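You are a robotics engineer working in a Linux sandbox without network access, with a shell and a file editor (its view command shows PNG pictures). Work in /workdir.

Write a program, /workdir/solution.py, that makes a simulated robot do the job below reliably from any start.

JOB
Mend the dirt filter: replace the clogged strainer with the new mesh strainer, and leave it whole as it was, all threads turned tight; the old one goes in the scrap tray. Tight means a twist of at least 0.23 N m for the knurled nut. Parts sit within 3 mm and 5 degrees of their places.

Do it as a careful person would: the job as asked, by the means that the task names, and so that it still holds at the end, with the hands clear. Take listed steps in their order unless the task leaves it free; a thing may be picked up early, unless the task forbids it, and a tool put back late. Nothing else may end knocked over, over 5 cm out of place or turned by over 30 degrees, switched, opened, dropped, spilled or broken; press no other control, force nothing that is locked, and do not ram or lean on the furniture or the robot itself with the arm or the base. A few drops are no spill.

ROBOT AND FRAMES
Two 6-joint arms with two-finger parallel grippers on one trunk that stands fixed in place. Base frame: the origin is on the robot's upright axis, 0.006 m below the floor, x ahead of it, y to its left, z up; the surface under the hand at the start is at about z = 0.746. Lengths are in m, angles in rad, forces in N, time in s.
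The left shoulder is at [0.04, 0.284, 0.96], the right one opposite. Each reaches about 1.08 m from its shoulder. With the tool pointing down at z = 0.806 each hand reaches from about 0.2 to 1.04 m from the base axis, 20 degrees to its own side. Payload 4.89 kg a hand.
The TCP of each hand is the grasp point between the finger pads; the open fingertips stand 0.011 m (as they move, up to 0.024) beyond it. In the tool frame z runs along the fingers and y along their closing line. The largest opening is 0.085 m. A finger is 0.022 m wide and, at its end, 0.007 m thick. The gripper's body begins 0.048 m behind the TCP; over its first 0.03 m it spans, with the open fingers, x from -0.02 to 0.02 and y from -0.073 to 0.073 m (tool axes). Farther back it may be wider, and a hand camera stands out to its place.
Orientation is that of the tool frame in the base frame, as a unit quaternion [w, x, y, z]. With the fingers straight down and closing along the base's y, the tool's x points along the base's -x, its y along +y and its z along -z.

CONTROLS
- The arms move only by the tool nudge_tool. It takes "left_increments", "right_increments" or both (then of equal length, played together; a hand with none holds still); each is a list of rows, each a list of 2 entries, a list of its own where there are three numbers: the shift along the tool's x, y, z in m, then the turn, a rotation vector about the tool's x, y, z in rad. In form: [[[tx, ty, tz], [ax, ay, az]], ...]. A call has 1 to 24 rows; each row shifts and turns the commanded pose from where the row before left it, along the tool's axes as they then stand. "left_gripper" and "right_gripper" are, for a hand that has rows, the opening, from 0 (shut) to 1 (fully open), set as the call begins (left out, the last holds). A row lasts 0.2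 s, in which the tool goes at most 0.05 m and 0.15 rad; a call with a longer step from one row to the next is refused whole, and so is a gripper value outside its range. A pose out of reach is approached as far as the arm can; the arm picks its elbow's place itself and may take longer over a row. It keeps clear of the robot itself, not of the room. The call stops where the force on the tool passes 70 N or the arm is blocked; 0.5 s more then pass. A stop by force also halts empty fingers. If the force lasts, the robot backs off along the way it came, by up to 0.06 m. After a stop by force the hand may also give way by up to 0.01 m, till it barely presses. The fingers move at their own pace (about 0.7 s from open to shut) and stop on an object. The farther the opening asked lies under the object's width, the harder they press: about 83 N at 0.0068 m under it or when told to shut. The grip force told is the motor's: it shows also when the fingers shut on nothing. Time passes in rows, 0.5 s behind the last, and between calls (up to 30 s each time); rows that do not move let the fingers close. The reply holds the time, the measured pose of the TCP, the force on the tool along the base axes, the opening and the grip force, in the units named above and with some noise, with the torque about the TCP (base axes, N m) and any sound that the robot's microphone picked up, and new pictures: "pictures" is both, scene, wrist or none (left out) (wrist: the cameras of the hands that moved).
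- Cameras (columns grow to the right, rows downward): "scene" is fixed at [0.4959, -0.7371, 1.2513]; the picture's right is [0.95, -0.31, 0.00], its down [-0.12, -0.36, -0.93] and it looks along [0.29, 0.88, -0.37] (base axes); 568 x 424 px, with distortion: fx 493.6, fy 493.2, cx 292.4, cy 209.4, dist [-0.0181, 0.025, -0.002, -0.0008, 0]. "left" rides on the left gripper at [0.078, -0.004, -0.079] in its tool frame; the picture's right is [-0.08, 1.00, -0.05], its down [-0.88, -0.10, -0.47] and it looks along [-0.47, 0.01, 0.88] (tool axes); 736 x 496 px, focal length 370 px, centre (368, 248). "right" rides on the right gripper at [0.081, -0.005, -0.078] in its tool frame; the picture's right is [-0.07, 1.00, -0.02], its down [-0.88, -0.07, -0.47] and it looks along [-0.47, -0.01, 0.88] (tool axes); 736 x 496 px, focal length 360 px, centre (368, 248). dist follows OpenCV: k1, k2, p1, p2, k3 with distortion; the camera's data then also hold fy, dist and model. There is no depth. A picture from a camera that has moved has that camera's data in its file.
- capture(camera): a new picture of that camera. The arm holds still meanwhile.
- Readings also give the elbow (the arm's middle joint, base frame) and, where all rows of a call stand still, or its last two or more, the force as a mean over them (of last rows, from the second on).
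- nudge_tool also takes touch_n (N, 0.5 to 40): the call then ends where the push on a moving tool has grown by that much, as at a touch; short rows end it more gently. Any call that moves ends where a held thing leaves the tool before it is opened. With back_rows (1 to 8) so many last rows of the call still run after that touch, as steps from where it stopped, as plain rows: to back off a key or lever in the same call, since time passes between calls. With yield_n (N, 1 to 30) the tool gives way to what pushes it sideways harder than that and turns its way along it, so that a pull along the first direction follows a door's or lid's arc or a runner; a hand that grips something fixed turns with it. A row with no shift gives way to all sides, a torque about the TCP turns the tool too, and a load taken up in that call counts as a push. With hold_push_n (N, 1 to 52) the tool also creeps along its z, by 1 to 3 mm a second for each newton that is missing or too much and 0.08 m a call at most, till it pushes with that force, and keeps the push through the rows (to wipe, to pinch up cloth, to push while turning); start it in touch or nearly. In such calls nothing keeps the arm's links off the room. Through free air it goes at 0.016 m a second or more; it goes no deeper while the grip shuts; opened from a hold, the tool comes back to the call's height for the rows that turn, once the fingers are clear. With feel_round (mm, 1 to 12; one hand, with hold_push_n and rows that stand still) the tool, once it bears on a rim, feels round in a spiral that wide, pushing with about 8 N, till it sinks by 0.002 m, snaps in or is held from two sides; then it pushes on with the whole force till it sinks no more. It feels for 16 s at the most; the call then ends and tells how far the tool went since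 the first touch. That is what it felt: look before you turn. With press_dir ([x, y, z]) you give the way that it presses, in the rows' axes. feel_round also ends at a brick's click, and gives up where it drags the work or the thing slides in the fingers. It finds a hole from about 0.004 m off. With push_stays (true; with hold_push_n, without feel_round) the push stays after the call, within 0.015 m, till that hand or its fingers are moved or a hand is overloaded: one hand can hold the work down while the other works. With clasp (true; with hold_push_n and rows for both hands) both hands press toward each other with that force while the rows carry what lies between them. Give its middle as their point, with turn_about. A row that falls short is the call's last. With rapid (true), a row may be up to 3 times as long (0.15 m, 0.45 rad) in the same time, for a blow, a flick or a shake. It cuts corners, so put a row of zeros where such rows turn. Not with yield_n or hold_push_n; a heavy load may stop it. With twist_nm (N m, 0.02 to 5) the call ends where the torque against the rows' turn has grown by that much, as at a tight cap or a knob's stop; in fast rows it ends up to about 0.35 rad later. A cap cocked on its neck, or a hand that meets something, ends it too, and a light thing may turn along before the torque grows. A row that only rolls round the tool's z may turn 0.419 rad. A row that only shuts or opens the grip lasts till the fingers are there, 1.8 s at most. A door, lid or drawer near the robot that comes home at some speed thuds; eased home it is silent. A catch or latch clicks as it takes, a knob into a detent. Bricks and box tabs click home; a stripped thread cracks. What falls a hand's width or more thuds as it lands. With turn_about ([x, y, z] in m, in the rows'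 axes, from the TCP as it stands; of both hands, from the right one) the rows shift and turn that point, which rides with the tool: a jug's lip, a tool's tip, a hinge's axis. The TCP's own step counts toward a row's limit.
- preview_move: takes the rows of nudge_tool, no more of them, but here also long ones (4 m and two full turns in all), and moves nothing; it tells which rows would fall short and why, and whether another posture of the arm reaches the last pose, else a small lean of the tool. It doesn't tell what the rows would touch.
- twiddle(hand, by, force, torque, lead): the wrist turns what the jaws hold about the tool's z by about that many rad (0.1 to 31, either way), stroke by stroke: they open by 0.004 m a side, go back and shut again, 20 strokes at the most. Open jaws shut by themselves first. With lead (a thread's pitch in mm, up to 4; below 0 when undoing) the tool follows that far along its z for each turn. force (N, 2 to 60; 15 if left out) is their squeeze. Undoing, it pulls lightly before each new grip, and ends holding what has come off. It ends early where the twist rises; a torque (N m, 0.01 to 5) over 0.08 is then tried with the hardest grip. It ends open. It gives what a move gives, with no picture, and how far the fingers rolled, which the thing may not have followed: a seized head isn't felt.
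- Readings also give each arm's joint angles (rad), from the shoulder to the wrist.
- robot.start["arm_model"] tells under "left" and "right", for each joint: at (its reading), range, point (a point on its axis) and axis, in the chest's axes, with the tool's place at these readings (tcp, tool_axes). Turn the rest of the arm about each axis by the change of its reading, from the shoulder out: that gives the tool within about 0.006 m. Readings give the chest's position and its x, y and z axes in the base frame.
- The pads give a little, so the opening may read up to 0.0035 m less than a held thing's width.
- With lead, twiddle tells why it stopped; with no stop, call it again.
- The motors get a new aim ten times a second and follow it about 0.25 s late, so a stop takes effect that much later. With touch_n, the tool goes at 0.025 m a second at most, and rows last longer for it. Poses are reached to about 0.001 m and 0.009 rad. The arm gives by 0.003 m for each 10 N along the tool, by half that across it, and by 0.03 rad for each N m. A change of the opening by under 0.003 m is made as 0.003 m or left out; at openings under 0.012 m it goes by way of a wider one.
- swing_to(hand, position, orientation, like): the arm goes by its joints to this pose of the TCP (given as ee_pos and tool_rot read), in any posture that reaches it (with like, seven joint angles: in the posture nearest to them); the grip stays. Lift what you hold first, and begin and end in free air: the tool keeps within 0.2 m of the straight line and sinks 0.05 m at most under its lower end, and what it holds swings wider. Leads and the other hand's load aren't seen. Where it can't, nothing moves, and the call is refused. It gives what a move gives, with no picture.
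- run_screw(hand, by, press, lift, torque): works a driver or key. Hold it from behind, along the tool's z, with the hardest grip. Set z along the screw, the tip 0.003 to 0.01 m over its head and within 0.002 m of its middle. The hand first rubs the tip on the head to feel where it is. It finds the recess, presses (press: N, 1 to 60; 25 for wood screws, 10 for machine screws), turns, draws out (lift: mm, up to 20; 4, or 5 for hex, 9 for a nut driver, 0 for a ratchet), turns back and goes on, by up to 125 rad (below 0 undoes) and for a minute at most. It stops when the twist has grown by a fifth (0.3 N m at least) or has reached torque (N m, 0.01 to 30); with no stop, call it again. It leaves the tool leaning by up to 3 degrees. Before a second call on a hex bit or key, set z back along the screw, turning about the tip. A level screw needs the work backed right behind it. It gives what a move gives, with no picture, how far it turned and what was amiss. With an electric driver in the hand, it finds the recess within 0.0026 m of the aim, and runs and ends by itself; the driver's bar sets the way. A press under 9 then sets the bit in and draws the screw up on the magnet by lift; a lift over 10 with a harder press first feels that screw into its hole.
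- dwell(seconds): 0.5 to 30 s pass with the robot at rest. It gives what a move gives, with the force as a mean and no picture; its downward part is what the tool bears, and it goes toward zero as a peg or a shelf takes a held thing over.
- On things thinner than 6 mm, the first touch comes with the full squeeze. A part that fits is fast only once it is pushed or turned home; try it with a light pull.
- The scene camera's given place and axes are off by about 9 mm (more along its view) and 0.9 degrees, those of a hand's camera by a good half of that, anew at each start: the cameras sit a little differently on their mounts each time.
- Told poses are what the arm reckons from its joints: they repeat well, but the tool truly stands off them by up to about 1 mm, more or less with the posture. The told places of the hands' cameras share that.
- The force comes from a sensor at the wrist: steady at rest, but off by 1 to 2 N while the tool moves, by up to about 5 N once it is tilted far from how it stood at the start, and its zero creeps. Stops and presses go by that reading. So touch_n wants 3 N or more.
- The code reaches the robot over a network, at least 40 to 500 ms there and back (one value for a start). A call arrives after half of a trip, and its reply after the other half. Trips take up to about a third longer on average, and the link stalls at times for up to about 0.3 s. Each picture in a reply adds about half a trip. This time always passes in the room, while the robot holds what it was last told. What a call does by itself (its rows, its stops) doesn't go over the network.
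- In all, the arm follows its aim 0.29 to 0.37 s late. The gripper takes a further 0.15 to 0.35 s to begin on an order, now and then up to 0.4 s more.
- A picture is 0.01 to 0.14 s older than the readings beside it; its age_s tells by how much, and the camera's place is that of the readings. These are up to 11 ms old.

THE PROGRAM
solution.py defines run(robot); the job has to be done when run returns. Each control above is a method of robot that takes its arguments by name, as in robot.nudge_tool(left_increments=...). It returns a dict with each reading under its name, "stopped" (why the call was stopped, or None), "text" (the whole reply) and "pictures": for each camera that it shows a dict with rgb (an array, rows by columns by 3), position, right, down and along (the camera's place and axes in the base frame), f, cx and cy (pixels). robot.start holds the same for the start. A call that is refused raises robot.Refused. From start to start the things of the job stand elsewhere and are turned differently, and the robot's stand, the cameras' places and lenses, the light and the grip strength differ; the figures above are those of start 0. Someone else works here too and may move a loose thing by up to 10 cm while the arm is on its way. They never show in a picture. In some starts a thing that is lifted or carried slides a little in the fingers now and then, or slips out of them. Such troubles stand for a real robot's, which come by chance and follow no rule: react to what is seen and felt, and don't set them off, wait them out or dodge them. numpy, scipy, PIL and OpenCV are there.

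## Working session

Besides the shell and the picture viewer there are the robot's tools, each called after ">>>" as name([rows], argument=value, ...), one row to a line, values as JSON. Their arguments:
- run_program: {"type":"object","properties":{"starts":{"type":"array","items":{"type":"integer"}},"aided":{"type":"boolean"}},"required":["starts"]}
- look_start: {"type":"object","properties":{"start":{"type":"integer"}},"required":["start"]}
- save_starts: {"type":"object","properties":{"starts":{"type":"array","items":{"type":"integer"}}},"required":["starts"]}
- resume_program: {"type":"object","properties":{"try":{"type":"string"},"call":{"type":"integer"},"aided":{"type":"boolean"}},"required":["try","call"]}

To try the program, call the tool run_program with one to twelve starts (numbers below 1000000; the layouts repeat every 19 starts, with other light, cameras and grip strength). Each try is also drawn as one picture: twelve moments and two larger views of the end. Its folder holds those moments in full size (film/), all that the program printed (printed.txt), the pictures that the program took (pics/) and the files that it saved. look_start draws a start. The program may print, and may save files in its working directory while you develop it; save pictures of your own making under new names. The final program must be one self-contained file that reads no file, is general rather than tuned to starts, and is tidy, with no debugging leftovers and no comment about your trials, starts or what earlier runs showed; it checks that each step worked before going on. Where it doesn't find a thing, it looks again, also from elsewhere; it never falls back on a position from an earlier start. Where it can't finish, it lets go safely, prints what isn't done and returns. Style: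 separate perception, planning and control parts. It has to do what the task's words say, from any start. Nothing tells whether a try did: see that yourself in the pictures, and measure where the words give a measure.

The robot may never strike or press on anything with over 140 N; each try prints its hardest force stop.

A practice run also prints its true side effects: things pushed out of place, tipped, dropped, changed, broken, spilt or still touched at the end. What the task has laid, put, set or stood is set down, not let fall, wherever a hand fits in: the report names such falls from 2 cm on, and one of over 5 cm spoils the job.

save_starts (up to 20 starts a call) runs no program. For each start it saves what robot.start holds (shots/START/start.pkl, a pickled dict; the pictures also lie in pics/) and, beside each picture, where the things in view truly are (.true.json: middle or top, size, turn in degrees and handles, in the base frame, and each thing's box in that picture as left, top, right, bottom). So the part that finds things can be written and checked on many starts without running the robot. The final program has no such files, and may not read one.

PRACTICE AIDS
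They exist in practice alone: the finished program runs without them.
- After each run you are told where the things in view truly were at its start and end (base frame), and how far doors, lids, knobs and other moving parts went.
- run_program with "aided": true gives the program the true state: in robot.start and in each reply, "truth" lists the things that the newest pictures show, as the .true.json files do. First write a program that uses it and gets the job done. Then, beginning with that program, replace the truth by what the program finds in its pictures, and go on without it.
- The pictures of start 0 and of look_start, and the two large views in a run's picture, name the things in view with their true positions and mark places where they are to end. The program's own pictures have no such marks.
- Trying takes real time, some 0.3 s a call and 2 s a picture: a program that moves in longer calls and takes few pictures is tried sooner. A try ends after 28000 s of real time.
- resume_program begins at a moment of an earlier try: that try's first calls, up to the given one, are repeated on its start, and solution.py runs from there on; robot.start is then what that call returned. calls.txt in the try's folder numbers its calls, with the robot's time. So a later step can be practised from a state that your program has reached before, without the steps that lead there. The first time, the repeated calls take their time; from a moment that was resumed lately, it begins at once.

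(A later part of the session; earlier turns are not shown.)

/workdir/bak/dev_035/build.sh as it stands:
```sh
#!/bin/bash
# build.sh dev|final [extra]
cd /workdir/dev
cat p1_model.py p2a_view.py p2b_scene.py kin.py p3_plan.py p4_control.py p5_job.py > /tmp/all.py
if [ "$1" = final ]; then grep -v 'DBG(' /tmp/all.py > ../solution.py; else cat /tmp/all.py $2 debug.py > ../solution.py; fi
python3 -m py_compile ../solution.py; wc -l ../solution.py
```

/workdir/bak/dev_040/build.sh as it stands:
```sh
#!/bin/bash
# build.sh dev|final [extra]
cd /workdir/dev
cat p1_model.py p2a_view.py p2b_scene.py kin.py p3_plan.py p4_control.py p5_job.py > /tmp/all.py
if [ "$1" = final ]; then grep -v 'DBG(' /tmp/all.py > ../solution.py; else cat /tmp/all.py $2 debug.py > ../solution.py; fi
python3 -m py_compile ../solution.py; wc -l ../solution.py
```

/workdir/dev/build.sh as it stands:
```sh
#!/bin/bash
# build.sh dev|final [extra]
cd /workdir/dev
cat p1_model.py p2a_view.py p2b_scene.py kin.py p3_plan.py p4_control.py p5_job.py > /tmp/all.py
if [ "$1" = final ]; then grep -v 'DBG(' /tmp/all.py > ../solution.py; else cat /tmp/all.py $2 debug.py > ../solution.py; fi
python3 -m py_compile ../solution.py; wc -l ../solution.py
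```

```bash
cd /workdir/dev; cp -r /workdir/dev /workdir/bak/dev_045; ./build.sh final; python3 lint.py; sed -n 1,420p ../solution.py
```

```text
2051 ../solution.py
long function visible_edges 44
unused def run
unused arg tray_pose pos
undefined set()
['# Shapes', '# Heights on the filter above the table, at nominal size.', '# Perception', '# Planning', "    # How high above a part's foot the pads bear on it, and the fingertips end.", '        else:  # A strainer is held so that the palm stays clear of the rod.', '# Control', '# The job']
"""Mend the dirt filter: strip it, swap the strainer, build it up again and tighten the nut.

The file has five parts: shapes, perception, planning, control and the job itself.
"""
from contextlib import suppress
from copy import copy
from dataclasses import dataclass, replace
from functools import partial
from itertools import combinations, product

import cv2
import numpy as np
from scipy import ndimage
from scipy.optimize import least_squares
from scipy.spatial.transform import Rotation

# ======================================================================================
# Shapes
# ======================================================================================

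X, Y, UP = np.eye(3)
JAW_MAX = 0.085
PALM = 0.048

# Heights on the filter above the table, at nominal size.
ROD_TOP, SEAT_RIM = 0.154, 0.06
SEAT = {"new strainer": 0.044, "old strainer": 0.044, "insert": 0.099, "bowl": 0.044,
        "ring": 0.128, "nut": 0.142}
PLATE = np.array([0.07, 0.045])
LEAFLET = np.array([0.2, 0.46, 0.28])
TRAY_RIM, TRAY_FLOOR = 0.03, 0.004


class Trouble(Exception):
    """A step did not work."""


def unit(v):
    return v / np.maximum(np.linalg.norm(v, axis=-1, keepdims=True), 1e-12)


def turn(vector):
    return Rotation.from_rotvec(vector).as_matrix()


def rotvec(matrix):
    return Rotation.from_matrix(matrix).as_rotvec()


def level(angle):
    """The level direction with this heading."""
    return np.array([np.cos(angle), np.sin(angle), 0.0])


def at_height(point, z):
    return np.array([point[0], point[1], z])


def level_distance(points, point):
    return np.linalg.norm((points - point)[..., :2], axis=-1)


def pointing_down(yaw=0.0, lean=0.0):
    """Tool axes with the camera facing along yaw and the fingers leaning that way."""
    return turn(UP * yaw) @ turn(-Y * lean) @ np.diag([-1.0, 1.0, -1.0])


def fingertip(gap):
    """How far the fingertips stand beyond the TCP at this opening."""
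    return float(np.interp(gap, [0.025, 0.036, 0.045, 0.06, 0.073, 0.085],
                           [0.0237, 0.0229, 0.0218, 0.0187, 0.0152, 0.0108]))


def frame_round(axis):
    """Two unit vectors square to an axis and to each other."""
    first = unit(np.cross(axis, X if abs(axis[0]) < 0.8 else Y))
    return first, np.cross(axis, first)


def box_corners(*spans):
    return np.array(np.meshgrid(*spans)).reshape(len(spans), -1).T


@dataclass(frozen=True)
class Shape:
    """A round part: a stack of drums (radius, foot, top), with heights taken from its middle.

    bores are the radii of its openings at foot and top, and marks those of circles on its faces.
    width is what the jaws span; colours holds the share of it that each of its colours covers.
    lying is the tilt at which it rests on its side.
    """

    colours: dict
    drums: np.ndarray
    bores: np.ndarray
    marks: np.ndarray
    width: float
    reversible: bool = False
    lying: float = np.pi / 2

    @classmethod
    def of(cls, colours, drums, bores, width, marks=(), **traits):
        """From sizes in millimetres, with heights taken from the foot."""
        drums = np.array(drums, float)
        drums[:, 1:] -= drums[-1, 2] / 2
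        return cls(colours, drums, np.array(bores), np.array(marks), width, **traits).scaled(0.001)

    def scaled(self, scale):
        return replace(self, **{size: getattr(self, size) * scale for size in ("drums", "bores", "marks", "width")})

    @property
    def colour(self):
        return next(iter(self.colours))

    @property
    def half(self):
        return self.drums[-1, 2]

    @property
    def radius(self):
        return self.drums[:, 0].max()

    @property
    def steady(self):
        """The tilt from which it drops back on its foot when let go."""
        return 0.2 if self.half > self.radius else 1.0

    def depth(self, axis):
        """How far the part reaches below its middle with its axis this way."""
        side = np.sqrt(max(0.0, 1 - axis[2] ** 2))
        return max(r * side - z * axis[2] for r, *ends in self.drums for z in ends)


STRAINER = [(17.9, 0, 5), (17.5, 5, 55), (17.9, 55, 60)]
BOWL = [(27.7, 0, 82), (26, 82, 84)]
SHAPES = {
    "nut": Shape.of({"brass": 0.6}, [(10.5, 0, 4), (15.4, 4, 15), (14.7, 15, 16)], (4.3, 4.3), 32),
    "ring": Shape.of({"red": 0.3}, [(21, 0, 14)], (4.6, 4.6), 42, (7.8, 17.2), reversible=True),
    "bowl": Shape.of({"dark": 0.6}, BOWL, (24.5, 4.6), 56),
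    "bowl with ring": Shape.of({"dark": 0.35, "red": 0.06}, BOWL + [(21, 84, 98)], (24.5, 4.6), 56, (7.8, 17.2)),
    "insert": Shape.of({"blue": 0.6}, [(14.3, 0, 5), (21, 5, 8), (13, 8, 22)], (4.6, 4.6), 24, lying=2.13),
    "old strainer": Shape.of({"brown": 0.6}, STRAINER, (14.7, 14.7), 36, reversible=True),
    "new strainer": Shape.of({"mesh": 0.35}, STRAINER, (14.7, 14.7), 36, reversible=True),
}


@dataclass(frozen=True)
class Place:
    """The middle of a round part and the way its top points."""

    middle: np.ndarray
    axis: np.ndarray

    def from_tool(self, pos, rot):
        return Place(pos + rot @ self.middle, rot @ self.axis)

    def in_tool(self, pos, rot):
        return Place(rot.T @ (self.middle - pos), rot.T @ self.axis)

    @property
    def tilt(self):
        return np.arccos(np.clip(self.axis[2], -1, 1))


@dataclass(frozen=True)
class Block:
    """An upright box on the table, its outline widened all round by a rounding."""

    foot: np.ndarray
    heading: float
    half: np.ndarray
    height: float
    rounding: float = 0.0

    def away(self, points):
        """Level distance of points from the block; below zero inside it."""
        over = np.abs(((points - self.foot) @ turn(UP * self.heading))[..., :2]) - self.half
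        return np.linalg.norm(np.maximum(over, 0), axis=-1) + np.minimum(over.max(-1), 0) - self.rounding

    def piece(self, offset, half, height, rounding=0.0):
        """Another block, placed in this one's axes."""
        foot = self.foot + turn(UP * self.heading) @ [*offset, 0]
        return Block(foot, self.heading, np.array(half, float), height, rounding)

    def hull(self):
        corners = box_corners([-1, 1], [-1, 1], [0, 1]) * [*self.half, self.height]
        spokes = self.rounding * np.array([level(a) for a in np.arange(12) * np.pi / 6])
        return self.foot + (corners[:, None] + spokes).reshape(-1, 3) @ turn(UP * self.heading).T


def hull_points(shape, place):
    first, second = frame_round(place.axis)
    angles = np.linspace(0, 2 * np.pi, 24, endpoint=False)[:, None]
    spokes = np.cos(angles) * first + np.sin(angles) * second
    return np.vstack([place.middle + r * spokes + z * place.axis for r, *ends in shape.drums for z in ends])


# ======================================================================================
# Perception
# ======================================================================================

AS_EXPECTED, FAIRLY_SURE, SURE, CERTAIN = 0.4, 0.55, 0.7, 0.78


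def ramp(value, low, high):
    return np.clip((value - low) / (high - low), 0, 1).astype(np.float32)


def blur(image, sigma):
    return cv2.GaussianBlur(image, (0, 0), sigma)


def sample(image, pixels):
    """Values of an image between its pixels; zero outside it."""
    flat = np.clip(pixels.reshape(-1, 2), -1e4, 1e4).astype(np.float32)
    padded = np.resize(flat, (len(flat) // 512 + 1, 512, 2))
    values = cv2.remap(image, padded, None, cv2.INTER_LINEAR)
    return values.reshape(-1, *image.shape[2:])[:len(flat)].reshape(pixels.shape[:-1] + image.shape[2:])


class Mount:
    """How the hand camera truly sits, as a shift and a turn in its told axes."""

    def __init__(self):
        self.set(np.zeros(6))

    def set(self, error):
        self.error, self.shift, self.turn = error, error[:3], turn(error[3:])


class View:
    """A picture of the hand camera with the hand's pose.

    Its colours are relative to the table's, as seen at the given points or else in most of the picture.
    """

    BINS = 8

    def __init__(self, picture, mount, pos, rot, gap, table=np.zeros((0, 3))):
        self.picture, self.mount, self.pos, self.rot, self.gap = picture, mount, pos, rot, gap
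        self.told_eye = np.array(picture["position"], float)
        self.told_axes = np.column_stack([picture[k] for k in ("right", "down", "along")])
        self.focal = np.array([picture["f"], picture.get("fy", picture["f"])], float)
        self.centre = np.array([picture["cx"], picture["cy"]]) - 0.5
        rgb = np.ascontiguousarray(picture["rgb"])
        if picture.get("dist") is not None:
            lens = np.diag([*self.focal, 1.0])
            lens[:2, 2] = self.centre
            rgb = cv2.undistort(rgb, lens, np.array(picture["dist"], float))
        self.clear = np.zeros(rgb.shape[:2], np.float32)
        self.clear[3:-3, 3:-3] = 1
        self._hide_fingers()
        self.lowest = -np.inf
        self.likes = {}
        pixels = self.project(table[np.linalg.norm((table - pos)[:, :2], axis=1) < 0.3])
        pixels = pixels[sample(self.clear, pixels) > 0.99] if len(pixels) else pixels
        shades = sample(rgb, pixels) if len(pixels) > 200 else rgb[self.clear > 0][::7]
        self.rgb = (rgb / np.maximum(np.median(shades, axis=0), 8)).astype(np.float32)
        self.edge_maps, self.bare = self._edge_maps(), self._bare()

    def anew(self):
        """The same picture, with the fingers masked by the mount as it is known now."""
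        return View(self.picture, self.mount, self.pos, self.rot, self.gap)

    def without(self, *hulls, below=-np.inf):
        """The same picture, heedless of what these bodies hide and of edges below a height."""
        view = copy(self)
        view.lowest = below
        for hull in hulls:
            view.clear = view.clear * ~self.shadow(hull, 1)
        return view

    @property
    def eye(self):
        return self.told_eye + self.told_axes @ self.mount.shift

    @property
    def axes(self):
        return self.told_axes @ self.mount.turn

    def project(self, points):
        local = (points - self.eye) @ self.axes
        return local[..., :2] / np.maximum(local[..., 2:], 1e-3) * self.focal + self.centre

    def ray(self, pixels):
        flat = (np.asarray(pixels) - self.centre) / self.focal
        return unit(np.concatenate([flat, np.ones_like(flat[..., :1])], -1) @ self.axes.T)

    def on_level(self, pixels, z):
        ray = self.ray(pixels)
        return self.eye + ray * (z - self.eye[2]) / np.minimum(ray[..., 2:], -1e-3)

    def shadow(self, points, grow=0):
        """The pixels covered by the hull of some points."""
        mask = np.zeros(self.clear.shape, np.uint8)
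        hull = cv2.convexHull(np.clip(self.project(points), -9999, 9999).round().astype(np.int32))
        cv2.fillConvexPoly(mask, hull, 1)
        return cv2.dilate(mask, np.ones((2 * grow + 1,) * 2, np.uint8)) > 0

    def _hide_fingers(self):
        tip, inner = fingertip(self.gap), self.gap / 2
        pad = box_corners([-0.011, 0.011], [inner, inner + 0.0075], [tip, tip - 0.038])
        back = np.vstack([box_corners([-0.008, 0.008], [inner + 0.007, inner + 0.013], [tip - 0.003]),
                          box_corners([-0.01, 0.01], [inner + 0.007, inner + 0.018], [tip - 0.04])])
        links = np.vstack([box_corners([-0.02, 0.02], [inner + 0.003, inner + 0.013], [tip - 0.039]),
                           box_corners([-0.014, 0.014], [inner + 0.03], [tip - 0.05]),
                           box_corners([-0.02, 0.02], [0.007, 0.064], [-0.08])])
        for side in (-1, 1):
            for body in (pad, back, links):
                self.clear[self.shadow(self.pos + (body * [1, side, 1]) @ self.rot.T, 3)] = 0

    def likeness(self, colour):
        """How much each pixel looks like a part of this colour, from 0 to 1."""
        if colour not in self.likes:
            self.likes[colour] = cv2.convertScaleAbs(self._likeness(colour), alpha=255)
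        return self.likes[colour] * (self.clear / 255)

    def _likeness(self, colour):
        r, g, b = cv2.split(blur(self.rgb, 0.8))
        high, low = np.maximum(np.maximum(r, g), b) + 0.1, np.minimum(np.minimum(r, g), b) + 0.1
        grey = ramp(low / high, 0.6, 0.75)
        if colour == "brass":
            like = ramp((np.minimum(r, g) - b) / high, 0.16, 0.28)
        elif colour == "red":
            like = ramp((r - g - np.maximum(g - b, 0)) / high, 0.25, 0.4)
        elif colour == "blue":
            like = ramp((b - r) / high, 0.15, 0.3)
        elif colour == "brown":
            like = ramp((r - b) / high, 0.08, 0.2) * ramp(-g, -0.8, -0.6) * ramp(-(r - g) / high, -0.5, -0.38)
        elif colour == "dark":
            like = ramp(-g, -0.75, -0.6) * grey
        elif colour == "paper":
            like = ramp(g, 1.15, 1.3) * grey
        else:
            rough = np.sqrt(blur((g - blur(g, 2)) ** 2, 2))
            like = ramp(rough, 0.05, 0.12) * cv2.erode(grey, np.ones((5, 5), np.uint8))
        return like

    def _edge_maps(self):
        """For each of a few directions, how near each pixel is to an edge facing that way, from 0 to 255."""
        logs = blur(np.log(self.rgb + 0.35), 0.8)
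        dx, dy = (cv2.Sobel(logs, cv2.CV_32F, *order) / 8 for order in ((1, 0), (0, 1)))
        xx, yy, xy = (dx * dx).mean(2), (dy * dy).mean(2), (dx * dy).mean(2)
        strength = np.sqrt(xx + yy)
        crest = ramp(strength, 0.01, 0.035) * ramp(strength / (cv2.dilate(strength, None) + 1e-6), 0.5, 0.9)
        facing = 0.5 * np.arctan2(2 * xy, xx - yy)
        maps = (cv2.dilate(crest * self.clear * cv2.pow(np.cos(facing - np.float32(angle)), 12), None)
                for angle in np.arange(self.BINS) * np.pi / self.BINS)
        return np.stack([cv2.convertScaleAbs(blur(edges, 1.0), alpha=255) for edges in maps])

    def _bare(self):
        """The pixels that show the bare table: the largest smooth patch of its colour."""
        logs = blur(np.log(self.rgb + 0.35), 1.2)
        slope = np.sqrt(sum((cv2.Sobel(logs, cv2.CV_32F, *order) / 8) ** 2 for order in ((1, 0), (0, 1))).mean(2))
        light = blur(self.rgb, 1.2).mean(2)
        smooth = ((slope < max(0.011, 3.5 * np.median(slope))) & (np.ptp(logs, axis=2) < 0.13)
                  & (light > 0.45) & (light < 1.45) & (self.clear > 0))
        rough, _ = ndimage.label(~smooth)
        smooth |= np.bincount(rough.ravel())[rough] < 12
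        disc = cv2.getStructuringElement(cv2.MORPH_ELLIPSE, (9, 9))
        patches, _ = ndimage.label(cv2.erode(smooth.astype(np.uint8), disc))
        largest = 1 + np.bincount(patches.ravel(), minlength=2)[1:].argmax()
        return cv2.dilate((patches == largest).astype(np.uint8), disc).astype(np.float32)


OUTLINE, CREASE, BORE = range(3)


def visible_edges(shape, place, view, count=64):
    """Points on the part's edges in sight, the way each edge faces in the picture, and its kind."""
    frame = np.array([*frame_round(place.axis), place.axis])
    eye = frame @ (view.eye - place.middle)
    angles = (np.arange(count) + 0.5) * 2 * np.pi / count
    spokes = np.column_stack([np.cos(angles), np.sin(angles), 0 * angles])
    rounds = np.cross(UP, spokes)
    found = []

    def add(points, tangents, outwards, kinds, keep, drum):
        for radius, foot, top in np.delete(shape.drums, drum, 0):
            path = points + unit(eye - points) * np.linspace(0.001, 0.05, 30)[:, None, None]
            keep = keep & ~((np.hypot(path[..., 0], path[..., 1]) < radius)
                            & (path[..., 2] > foot) & (path[..., 2] < top)).any(0)
        found.append(np.column_stack([points, tangents + 0 * points, outwards + 0 * points,
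                                      kinds + 0 * keep])[keep])

    for i, (radius, foot, top) in enumerate(shape.drums):
        wall = spokes @ eye > radius
        for z, side in ((foot, -1), (top, 1)):
            last = not 0 <= i + side < len(shape.drums)
            if not last and shape.drums[i + side, 0] > radius:
                ledge = shape.drums[i + side, 0] > 1.1 * radius
                add(radius * spokes + z * UP, rounds, spokes, CREASE, wall & ledge, i)
                continue
            face = side * (eye[2] - z) > 0
            add(radius * spokes + z * UP, rounds, spokes + side * UP * (not face),
                np.where(wall & face, CREASE, OUTLINE), wall | face, i)
            if last and side * (eye[2] - z) > 0.2 * np.linalg.norm(eye):
                bore, every_other = shape.bores[int(side > 0)], np.arange(count) % 2 == 0
                add(bore * spokes + z * UP, rounds, spokes, BORE, every_other, i)
                for mark in shape.marks[shape.marks > bore]:
                    add(mark * spokes + z * UP, rounds, spokes, OUTLINE, every_other, i)
        if np.hypot(*eye[:2]) > radius:
            heights = np.linspace(foot, top, int((top - foot) / 0.004) + 2)[1:-1, None]
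            for side in (-1, 1):
                spoke = level(np.arctan2(eye[1], eye[0]) + side * np.arccos(radius / np.hypot(*eye[:2])))
                add(radius * spoke + heights * UP, UP, spoke, OUTLINE, np.ones(len(heights), bool), i)
    found = np.vstack(found)
    points = place.middle + found[:, :3] @ frame
    pixels = view.project(points)
    normals = unit(view.project(points + 1e-4 * found[:, 3:6] @ frame) - pixels)[:, ::-1] * [1, -1]
    normals *= np.sign(((view.project(points + 1e-4 * found[:, 6:9] @ frame) - pixels) * normals).sum(1))[:, None]
    seen = (sample(view.clear, pixels) > 0.99) & (points[:, 2] > view.lowest)
    return points[seen], normals[seen], found[seen, 9].astype(int)


def nearest_edges(view, pixels, normals, kinds, reach):
    """Where the picture has an edge along each normal, and how sure each is."""
    steps = np.arange(-reach - 1, reach + 1.01, 0.25)
    spots = pixels[:, None] + normals[:, None] * steps[:, None]
    profile = sample(view.rgb, spots)
```

```bash
cd /workdir/dev; sed -n 420,860p ../solution.py
```

```text
    profile = sample(view.rgb, spots)
    change = ndimage.gaussian_filter1d(profile, 3, axis=1, order=1, mode="nearest") * 4
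    strength = np.sqrt((change ** 2).mean(2))
    strength[kinds == BORE] *= change[kinds == BORE].sum(2) > 0
    contrast = strength / (profile.mean(2) + 0.35)
    peak = (strength >= np.roll(strength, 1, 1)) & (strength > np.roll(strength, -1, 1)) & (np.abs(steps) <= reach)
    merit = peak * sample(view.clear, spots) * np.sqrt(contrast) * np.exp(-0.7 * (steps / reach) ** 2)
    rows, best = np.arange(len(pixels)), np.clip(merit.argmax(1), 1, len(steps) - 2)
    before, here, after = (strength[rows, best + k] for k in (-1, 0, 1))
    offset = steps[best] + 0.125 * np.clip((after - before) / np.maximum(2 * here - before - after, 1e-9), -1, 1)
    return pixels + normals * offset[:, None], ramp(contrast[rows, best], 0.008, 0.03) * (merit[rows, best] > 0)


class EdgeMatch:
    """A part's edges paired with those of one picture."""

    WEIGHT = np.array([1.0, 0.4, 1.5])

    def __init__(self, shape, place, view, reach):
        self.view = view
        points, self.normals, self.kinds = visible_edges(shape, place, view)
        self.spokes = points - place.middle
        self.pixels, self.sure = nearest_edges(view, view.project(points), self.normals, self.kinds, reach)

    def misses(self, middle, change):
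        """The misses in pixels. A bore counts by its centre, since blur changes its seeming size."""
        misses = ((self.view.project(middle + self.spokes @ change.T) - self.pixels) * self.normals).sum(1)
        bore = (self.kinds == BORE) & (self.sure > 0.5)
        if bore.sum() > 20:
            misses[bore] -= np.clip(misses[bore].mean(), -1.5, 1.5)
        return misses

    def residuals(self, middle, change):
        return self.misses(middle, change) * self.sure * self.WEIGHT[self.kinds]

    def agreement(self, middle, change):
        """How well the picture bears out each point of outline and bore."""
        allowed = 0.6 + 0.0005 * self.view.focal[0] / np.linalg.norm(self.view.eye - middle)
        return (self.sure * (np.abs(self.misses(middle, change)) < allowed))[self.kinds != CREASE]


def fit_place(shape, place, views, shifts=(X, Y), turns=(), sized=False, reaches=(5, 3, 2)):
    """Fit a part to pictures along the given shifts and turns, and in size if asked.

    Gives the place, the share of its edges that the pictures bear out, and the size factor.
    """
    shifts, turns, size = np.reshape(shifts, (-1, 3)), np.reshape(turns, (-1, 3)), 1.0

    def changed(v):
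        return (place.middle + 1e-3 * v[:len(shifts)] @ shifts,
                turn(0.02 * v[len(shifts):-1] @ turns) * (1 + 0.01 * v[-1] * sized))

    def residuals(v):
        return np.concatenate([match.residuals(*changed(v)) for match in matches] + [0.1 * v])

    for reach in reaches:
        matches = [EdgeMatch(shape.scaled(size), place, view, reach) for view in views]
        best = least_squares(residuals, np.zeros(len(shifts) + len(turns) + 1), loss="cauchy",
                             f_scale=reach / 4, max_nfev=15).x
        middle, change = changed(best)
        place, size = Place(middle, unit(change @ place.axis)), size * np.linalg.norm(change[0])
    agree = np.concatenate([match.agreement(middle, change) for match in matches])
    return place, agree.sum() / max(len(agree), 25), size


def nut_tops(view):
    """Pixels that may be the middle of the nut's top: dark spots in brass with red nearby."""
    brass = view.likeness("brass") * blur(view.rgb[..., 0], 0.8)
    bright = brass > np.maximum(0.72 * cv2.dilate(brass, np.ones((41, 41), np.uint8)), 0.6)
    red_near = cv2.dilate(blur(view.likeness("red"), 1.5), np.ones((141, 141), np.uint8)) > 0.6
    labels, count = ndimage.label(ndimage.binary_fill_holes(bright) & ~bright & red_near)
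    index = [i for i in range(1, count + 1) if (labels == i).sum() >= 8]
    return np.reshape(ndimage.center_of_mass(labels > 0, labels, index), (-1, 2))[:, ::-1]


def find_nut_top(views):
    """The top of the nut on the whole filter, roughly, from two or more views; or None."""
    spots = [nut_tops(view) for view in views]
    best, best_score = None, 1.05
    for i, j in combinations(range(len(views)), 2):
        for a, b in product(views[i].ray(spots[i]), views[j].ray(spots[j])):
            if a @ b > 0.985:
                continue
            far = np.linalg.lstsq(np.column_stack([a, -b]), views[j].eye - views[i].eye, rcond=None)[0]
            point = (views[i].eye + far[0] * a + views[j].eye + far[1] * b) / 2
            score = 0.0
            for view, pixels in zip(views, spots):
                miss = np.linalg.norm(pixels - view.project(point), axis=1)
                if min(far) > 0.1 and len(miss) and miss.min() < 18:
                    top = view.on_level(pixels[miss.argmin()], point[2])
                    score += stack_likeness(view, top)
            if score > best_score:
                best, best_score = point, score
    return best


def stack_likeness(view, top):
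    """How well the picture shows nut, ring and bowl under this point."""
    covered, shares = view.clear < 0.5, []
    for name in ("nut", "ring", "bowl"):
        shape = SHAPES[name]
        drop = SEAT["nut"] + 2 * SHAPES["nut"].half - SEAT[name] - shape.half
        mask = view.shadow(hull_points(shape, Place(top - drop * UP, UP)))
        shares.append(view.likeness(shape.colour)[mask & ~covered].sum() / max((mask & ~covered).sum(), 20))
        covered |= mask
    return float(np.prod(ramp(np.array(shares), 0.1, np.array([0.6, 0.35, 0.6]))))


def calibrate(mount, views, top, felt=False):
    """Set the mount's error from views all round the nut. Gives the nut's top and the miss in pixels.

    The top's height is kept if it has been felt.
    """
    def shifted(v):
        return top + 1e-3 * v[6:] * [1, 1, not felt]

    def residuals(v):
        mount.set(v[:6] * [1e-3, 1e-3, 1e-3, 2e-3, 2e-3, 2e-3])
        misses = [(view.project(shifted(v)) - pixel) * (0.3 if felt and view.rot[2, 2] > -0.99 else 1.0)
                  for view, pixel in seen]
        return np.concatenate(misses + [0.04 * v[:6]])

    spots, best = [nut_tops(view) for view in views], np.zeros(9)
    for loss, softness in (("soft_l1", 10), ("soft_l1", 1), ("cauchy", 1), ("cauchy", 0.5)):
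        seen = []
        for view, pixels in zip(views, spots):
            away = np.linalg.norm(pixels - view.project(shifted(best)), axis=1)
            if len(away) and away.min() < 90:
                seen.append((view, bore_centre(view, pixels[away.argmin()], shifted(best)[2])))
        if len(seen) < 2:
            raise Trouble("the nut is not in sight from above the filter")
        best = least_squares(residuals, best, loss=loss, f_scale=softness).x
    return shifted(best), np.percentile(np.abs(residuals(best)[:-6]), 70)


def bore_centre(view, pixel, z):
    """The exact pixel of the middle of the nut's bore, from a rough one."""
    nut = SHAPES["nut"]
    for reach in (3, 2):
        match = EdgeMatch(nut, Place(view.on_level(pixel, z) - nut.half * UP, UP), view, reach)
        rim = view.on_level(match.pixels[(match.kinds == BORE) & (match.sure > 0.5)], z)[:, :2]
        if len(rim) > 12:
            circle = least_squares(lambda c: np.linalg.norm(rim - c[:2], axis=1) - c[2],
                                   [*rim.mean(0), nut.bores[1]], loss="cauchy", f_scale=1e-4).x
            pixel = view.project(at_height(circle, z))
    return pixel


def edge_support(view, pixels, normals):
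    """How well the picture has edges at these pixels (last but one axis) that face along the normals."""
    bins = np.round(np.arctan2(normals[:, 1], normals[:, 0]) * View.BINS / np.pi).astype(int) % View.BINS
    spots = np.clip(pixels + 0.5, 0, np.array(view.clear.shape[::-1]) - 1).astype(np.int32)
    return view.edge_maps[bins, spots[..., 1], spots[..., 0]] / np.float32(255)


class Grid:
    """Square cells over the table."""

    CELL = 0.005

    def __init__(self, middle, reach=0.75):
        self.middle, self.corner = middle, middle[:2] - reach
        steps = np.arange(0, 2 * reach, self.CELL)
        self.points = np.stack(np.meshgrid(self.corner[0] + steps, self.corner[1] + steps, middle[2],
                                           indexing="ij"), -1)[:, :, 0]

    def read(self, layer, points):
        index = np.clip(np.round((points[..., :2] - self.corner) / self.CELL), 0, len(layer) - 1).astype(int)
        return layer[index[..., 0], index[..., 1]]

    def bare(self, views, height=0.0):
        """Cells through which, at this height, some view sees the bare table."""
        return np.any([sample(view.bare, view.project(self.points + height * UP)) > 0.5 for view in views], 0)

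    def inset(self, layer):
        """How far each cell lies inside a region."""
        return ndimage.distance_transform_edt(layer) * self.CELL


def find_plate(views, foot, scale):
    """The filter's blue base plate."""
    half = PLATE * scale
    ends = box_corners([-0.93, -0.8, 0.8, 0.93], [-0.9, -0.75, -0.6, 0.6, 0.75, 0.9], [1]) * [*half, 0.008]
    blues = [view.likeness("blue") for view in views]
    headings = np.radians(np.arange(0, 180, 1.0))
    scores = [sum(sample(blue, view.project(foot + ends @ turn(UP * heading).T)).sum()
                  for view, blue in zip(views, blues)) for heading in headings]
    return Block(foot, headings[ndimage.gaussian_filter1d(scores, 4, mode="wrap").argmax()], half, 0.009 * scale)


def find_leaflet(views, grid):
    """The leaflet's stand, from the longest straight border between paper and table; or None.

    It faces the robot, and its heading points from that border to its back.
    """
    bare = grid.bare(views)
    paper = np.zeros_like(bare)
    for view in views:
        white = cv2.morphologyEx((view.likeness("paper") > 0.5).astype(np.uint8), cv2.MORPH_CLOSE, np.ones((7, 7)))
        patches, _ = ndimage.label(ndimage.binary_fill_holes(white) & (view.bare < 0.5))
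        ink = np.bincount(patches.ravel(), (view.likeness("red") + view.likeness("blue")).ravel())
        printed = ((ink[patches] > 300) & (patches > 0)).astype(np.float32)
        paper |= sample(printed, view.project(grid.points)) > 0.5
    paper &= ~bare
    border, lines = grid.points[paper & (grid.inset(paper) < 0.008)], []
    for heading in np.radians(np.arange(-40, 41)):
        probes = border + np.outer([-0.035, -0.02, 0.025, 0.05], level(heading))[:, None]
        edge = border[grid.read(bare, probes[:2]).any(0) & grid.read(paper, probes[2:]).all(0)]
        depths = edge @ level(heading)
        for front in depths[::4]:
            on = np.abs(depths - front) < 0.004
            lines.append((edge[on], heading, depths[on].mean() - 0.004))
    lines = sorted((line for line in lines if len(line[0]) > 15), key=lambda line: -len(line[0]))
    foremost = (line for line in lines if (grid.points[paper] @ level(line[1]) < line[2] - 0.01).sum() < 150)
    on, heading, front = next(foremost, [None] * 3)
    if on is None:
        return None
    back, across = level(heading), level(heading + np.pi / 2)
    low, high = np.percentile(on @ across, [0, 100])
    span = np.arange(min(low, high - LEAFLET[1]), max(high, low + LEAFLET[1]), grid.CELL)
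    open_ground = span[grid.read(bare, (front + 0.02) * back + np.outer(span, across))]
    low, high = max([span[0], *open_ground[open_ground < low]]), min([span[-1], *open_ground[open_ground > high]])
    middle = (front + LEAFLET[0] / 2) * back + (low + high) / 2 * across
    return Block(at_height(middle, grid.middle[2]), heading, np.array([LEAFLET[0], high - low]) / 2, LEAFLET[2])


def find_tray(views, grid, taken):
    """The tray: a box of about its size, with bare table round it, where nothing else is known; or None."""
    solid = ~grid.bare(views) & ~grid.bare(views, TRAY_RIM)
    core = grid.inset(solid & ~taken) > 0.04
    blobs, count = ndimage.label(core)
    best, best_share = None, 0.6
    for i in range(1, count + 1):
        away = grid.inset(blobs != i)
        middle, size, degrees = cv2.minAreaRect(grid.points[away <= 0.04][:, :2].astype(np.float32))
        share = (~solid | taken)[(away > 0.055) & (away < 0.07)].mean()
        if 0.085 < min(size) and max(size) < 0.2 and share > best_share:
            best = Block(at_height(middle, grid.middle[2]), np.radians(degrees), np.array(size) / 2, TRAY_RIM)
            best_share = share
    return best


def colour_spots(shape, views, grid, heights, allowed, count):
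    """The likeliest middles of a part, by its colour in all views that should see it."""
    votes, found = [], []
    for view in views:
        size = view.focal[0] * shape.radius / (view.eye[2] - grid.middle[2])
        like = blur(view.likeness(shape.colour) * (1 - view.bare), 0.5 * size)
        votes.append(np.dstack([(np.sqrt(like) - 2 * view.bare) * view.clear, view.clear]))
    cells = grid.points[~grid.bare(views, heights[0]) | (np.linalg.norm(grid.points - grid.middle, axis=2) < 0.05)]
    for height in heights:
        points = cells + height * UP
        total, sees = sum(sample(vote, view.project(points)) for view, vote in zip(views, votes)).T
        found.append(np.column_stack([points, total / (sees + 0.5)])[total > 0.25 * (sees + 0.5)])
    points, scores, spots = np.vstack(found)[:, :3], np.vstack(found)[:, 3], []
    scores = scores * allowed(points)
    while len(spots) < count and scores.any():
        spots.append(points[scores.argmax()])
        scores[np.linalg.norm((points - spots[-1])[:, :2], axis=1) < 0.02] = 0
    return spots


def match_near(shape, place, views, offsets):
    """The shift among those given that best lays the part's edges on those of the pictures."""
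    total, weight = np.zeros(len(offsets)), 20.0
    for view in views:
        points, normals, kinds = visible_edges(shape, place, view, 32)
        pixels = view.project(points) + (view.project(place.middle + offsets) - view.project(place.middle))[:, None]
        total += edge_support(view, pixels, normals) @ EdgeMatch.WEIGHT[kinds]
        weight += EdgeMatch.WEIGHT[kinds].sum()
    return total.max() / weight, Place(place.middle + offsets[total.argmax()], place.axis)


def looks_right(shape, place, views):
    """How well the colours bear out a place: the part's own within its outline, and dark in an upright bore."""
    shares, darks = [], []
    for view in views:
        body = view.shadow(hull_points(shape.scaled(0.92), place)) & (view.clear > 0)
        facing = unit(view.eye - place.middle) @ place.axis
        end = np.sign(facing) * shape.half
        mouth = replace(shape, drums=np.array([[0.8 * shape.bores[int(facing > 0)], end, end]]))
        bore = view.shadow(hull_points(mouth, place)) & (view.clear > 0)
        shares.append([(view.likeness(colour) * (1 - view.bare))[body & ~bore] for colour in shape.colours])
        if min(abs(facing), abs(place.axis[2])) > 0.6 and bore.sum() > 10 and (body & ~bore).any():
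            darks.append(np.percentile(view.rgb[bore].max(1), 25) / np.percentile(view.rgb[body & ~bore].max(1), 75))
    shares = np.concatenate(shares, axis=1)
    cover = shares.sum(1) / max(shares.shape[1], 100) / list(shape.colours.values())
    return float(ramp(cover, 0.33, 1.0).prod() * ramp(-np.median(darks or [0]), -1.1, -0.7))


def best_fit(shape, views, guesses, offsets, shifts, tilting=False, keep=4):
    """Search round each guess and refine the best few. Gives the best place and how sure it is."""
    rough = sorted((match_near(shape, guess, views, offsets) for guess in guesses), key=lambda found: -found[0])
    best = guesses[0], 0.0
    for _, place in rough[:keep]:
        place, share, _ = fit_place(shape, place, views, shifts, frame_round(place.axis) if tilting else ())
        sure = share * looks_right(shape, place, views)
        if sure > best[1]:
            best = place, sure
    return best


def spread(reach, step):
    return np.arange(-round(reach / step), round(reach / step) + 1) * step


def find_shifted(shape, views, place, reach=0.015):
    """The part as it is thought to lie, but maybe shifted a little over the table."""
    return best_fit(shape, views, [place], box_corners(*[spread(reach, 0.001)] * 2, [0]), (X, Y))


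def find_fallen(shape, views, spot, floor=None):
    """The part near a spot in any attitude: resting at this height, or at any if none is given."""
    axes = [np.cos(tilt) * UP + np.sin(tilt) * level(heading)
            for tilt in np.radians(np.arange(0, 91 if shape.reversible else 181, 15))
            for heading in np.linspace(0, 2 * np.pi, max(1, round(28 * np.sin(tilt))), endpoint=False)]
    reach = 0.008 + 0.3 * shape.half
    if floor is None:
        guesses = [Place(spot, axis) for axis in axes]
        offsets = box_corners(*[spread(reach, reach / 5)] * 3)
    else:
        guesses = [Place(at_height(spot, floor + shape.depth(axis)), axis) for axis in axes]
        offsets = box_corners(*[spread(reach + 0.004, 0.0015)] * 2, [0])
    return best_fit(shape, views, guesses, offsets, (X, Y, UP), tilting=True, keep=8)


def find_in_hand(shape, view, hold):
    """The part between the fingers, in the tool's axes. It is taken as slid, or turned, only on good grounds."""
    def pitched(angle):
        return Place(hold.middle, turn(Y * angle) @ hold.axis).from_tool(view.pos, view.rot)

    def fitted(place, turns, doubt):
        place, share, _ = fit_place(shape, place, [view], view.rot.T, turns, reaches=(5, 3, 2, 2))
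        return place.in_tool(view.pos, view.rot), share - doubt

    steps = spread(0.012, 0.001)
    offsets = box_corners(steps, [0], steps) @ view.rot.T
    slid = match_near(shape, pitched(0), [view], offsets)[1]
    turned = max((match_near(shape, pitched(angle), [view], offsets) for angle in spread(0.6, 0.06)),
                 key=lambda found: found[0])[1]
    return max(fitted(pitched(0), (), 0), fitted(slid, (), 0.04), fitted(turned, view.rot[:, 1], 0.14),
               key=lambda fit: fit[1])


@dataclass(frozen=True)
class Sighting:
    """Where pictures show a part, how sure that is, and which of the shapes it has.

    ring is the place of a ring that sits off the middle of the bowl.
    """

    place: Place = None
    sure: float = 0.0
    form: str = ""
    ring: Place = None


def surest(sightings):
    """The best sighting. A bare bowl counts for less, since its edges also fit a bowl with the ring on."""
    return max(sightings, key=lambda seen: seen.sure * (0.85 if seen.form == "bowl" and not seen.ring else 1))


class World:
    """What is known of the things on the table.

    The magnet ring clings to the bowl, so the two count as one part unless they come apart.
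    """

    def __init__(self, foot, scale):
        self.foot, self.scale, self.grid = foot, scale, Grid(foot)
        self.plate = self.leaflet = self.tray = None
        self.table = self.vacant = np.zeros(self.grid.points.shape[:2], bool)
        self.stack = ["old strainer", "insert", "bowl", "nut"]
        self.loose = {}
        self.held = self.hold = None
        self.ring_on_bowl = True

    @property
    def floor(self):
        return self.foot[2]

    @property
    def rod_top(self):
        return self.floor + ROD_TOP * self.scale

    def set_floor(self, height, scale):
        self.foot, self.scale = at_height(self.foot, height), scale
        self.grid = Grid(self.foot)
        self.plate, self.leaflet, self.tray = (block and replace(block, foot=at_height(block.foot, height))
                                               for block in (self.plate, self.leaflet, self.tray))
        for name, place in self.loose.items():
            axis = UP if place.tilt < 0.2 else place.axis
            self.loose[name] = Place(at_height(place.middle, height + self.shape(name).depth(axis)), axis)

    def lift(self, name):
        """Note that a part is no longer where it was."""
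        self.loose.pop(name, None)
        self.stack = [other for other in self.stack if other != name]

    def forms(self, name):
        """The shapes that a part may have, the expected one first."""
        return ["bowl with ring", "bowl"] if name == "bowl" and self.ring_on_bowl else [name]

    def shape(self, name, form=None):
        return SHAPES[form or self.forms(name)[0]].scaled(self.scale)

    def seat(self, name, form=None):
        return Place(self.foot + (SEAT[name] * self.scale + self.shape(name, form).half) * UP, UP)

    def knows(self, name):
        return name in (*self.stack, *self.loose, self.held) or (name == "ring" and self.ring_on_bowl)

    def note(self, name, sighting):
        """Take a loose part's place from a sighting. One that is all but flat on the table is just so."""
        self.ring_on_bowl &= sighting.form != "bowl"
        shape, middle, axis = self.shape(name), sighting.place.middle, sighting.place.axis
        if shape.reversible and axis[2] < 0:
            axis = -axis
        if abs(axis[2]) > 0.992 and middle[2] - shape.half < self.floor + 0.0025:
            middle, axis = at_height(middle, self.floor + shape.half), np.sign(axis[2]) * UP
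        self.loose[name] = Place(middle, axis)
        if sighting.ring:
            self.loose["ring"] = sighting.ring

    def riders(self, name):
        """The loose parts that rest on top of a loose part."""
        block = self.part_block(name, self.loose[name])
        return [other for other, place in self.loose.items()
                if block.away(place.middle) < 0 and place.middle[2] > self.floor + block.height]

    def stands(self, name):
        """Whether a loose part stands upright on the table."""
        place = self.loose[name]
        return place.tilt < 0.01 and place.middle[2] - self.shape(name).half < self.floor + 0.001

    def in_tray(self, name):
        """Whether a loose part is down in the tray, within its rim."""
        hull = hull_points(self.shape(name), self.loose[name])
        return self.tray.away(hull).max() < 0.003 and hull[:, 2].min() < self.floor + TRAY_RIM / 2

    def load(self):
```

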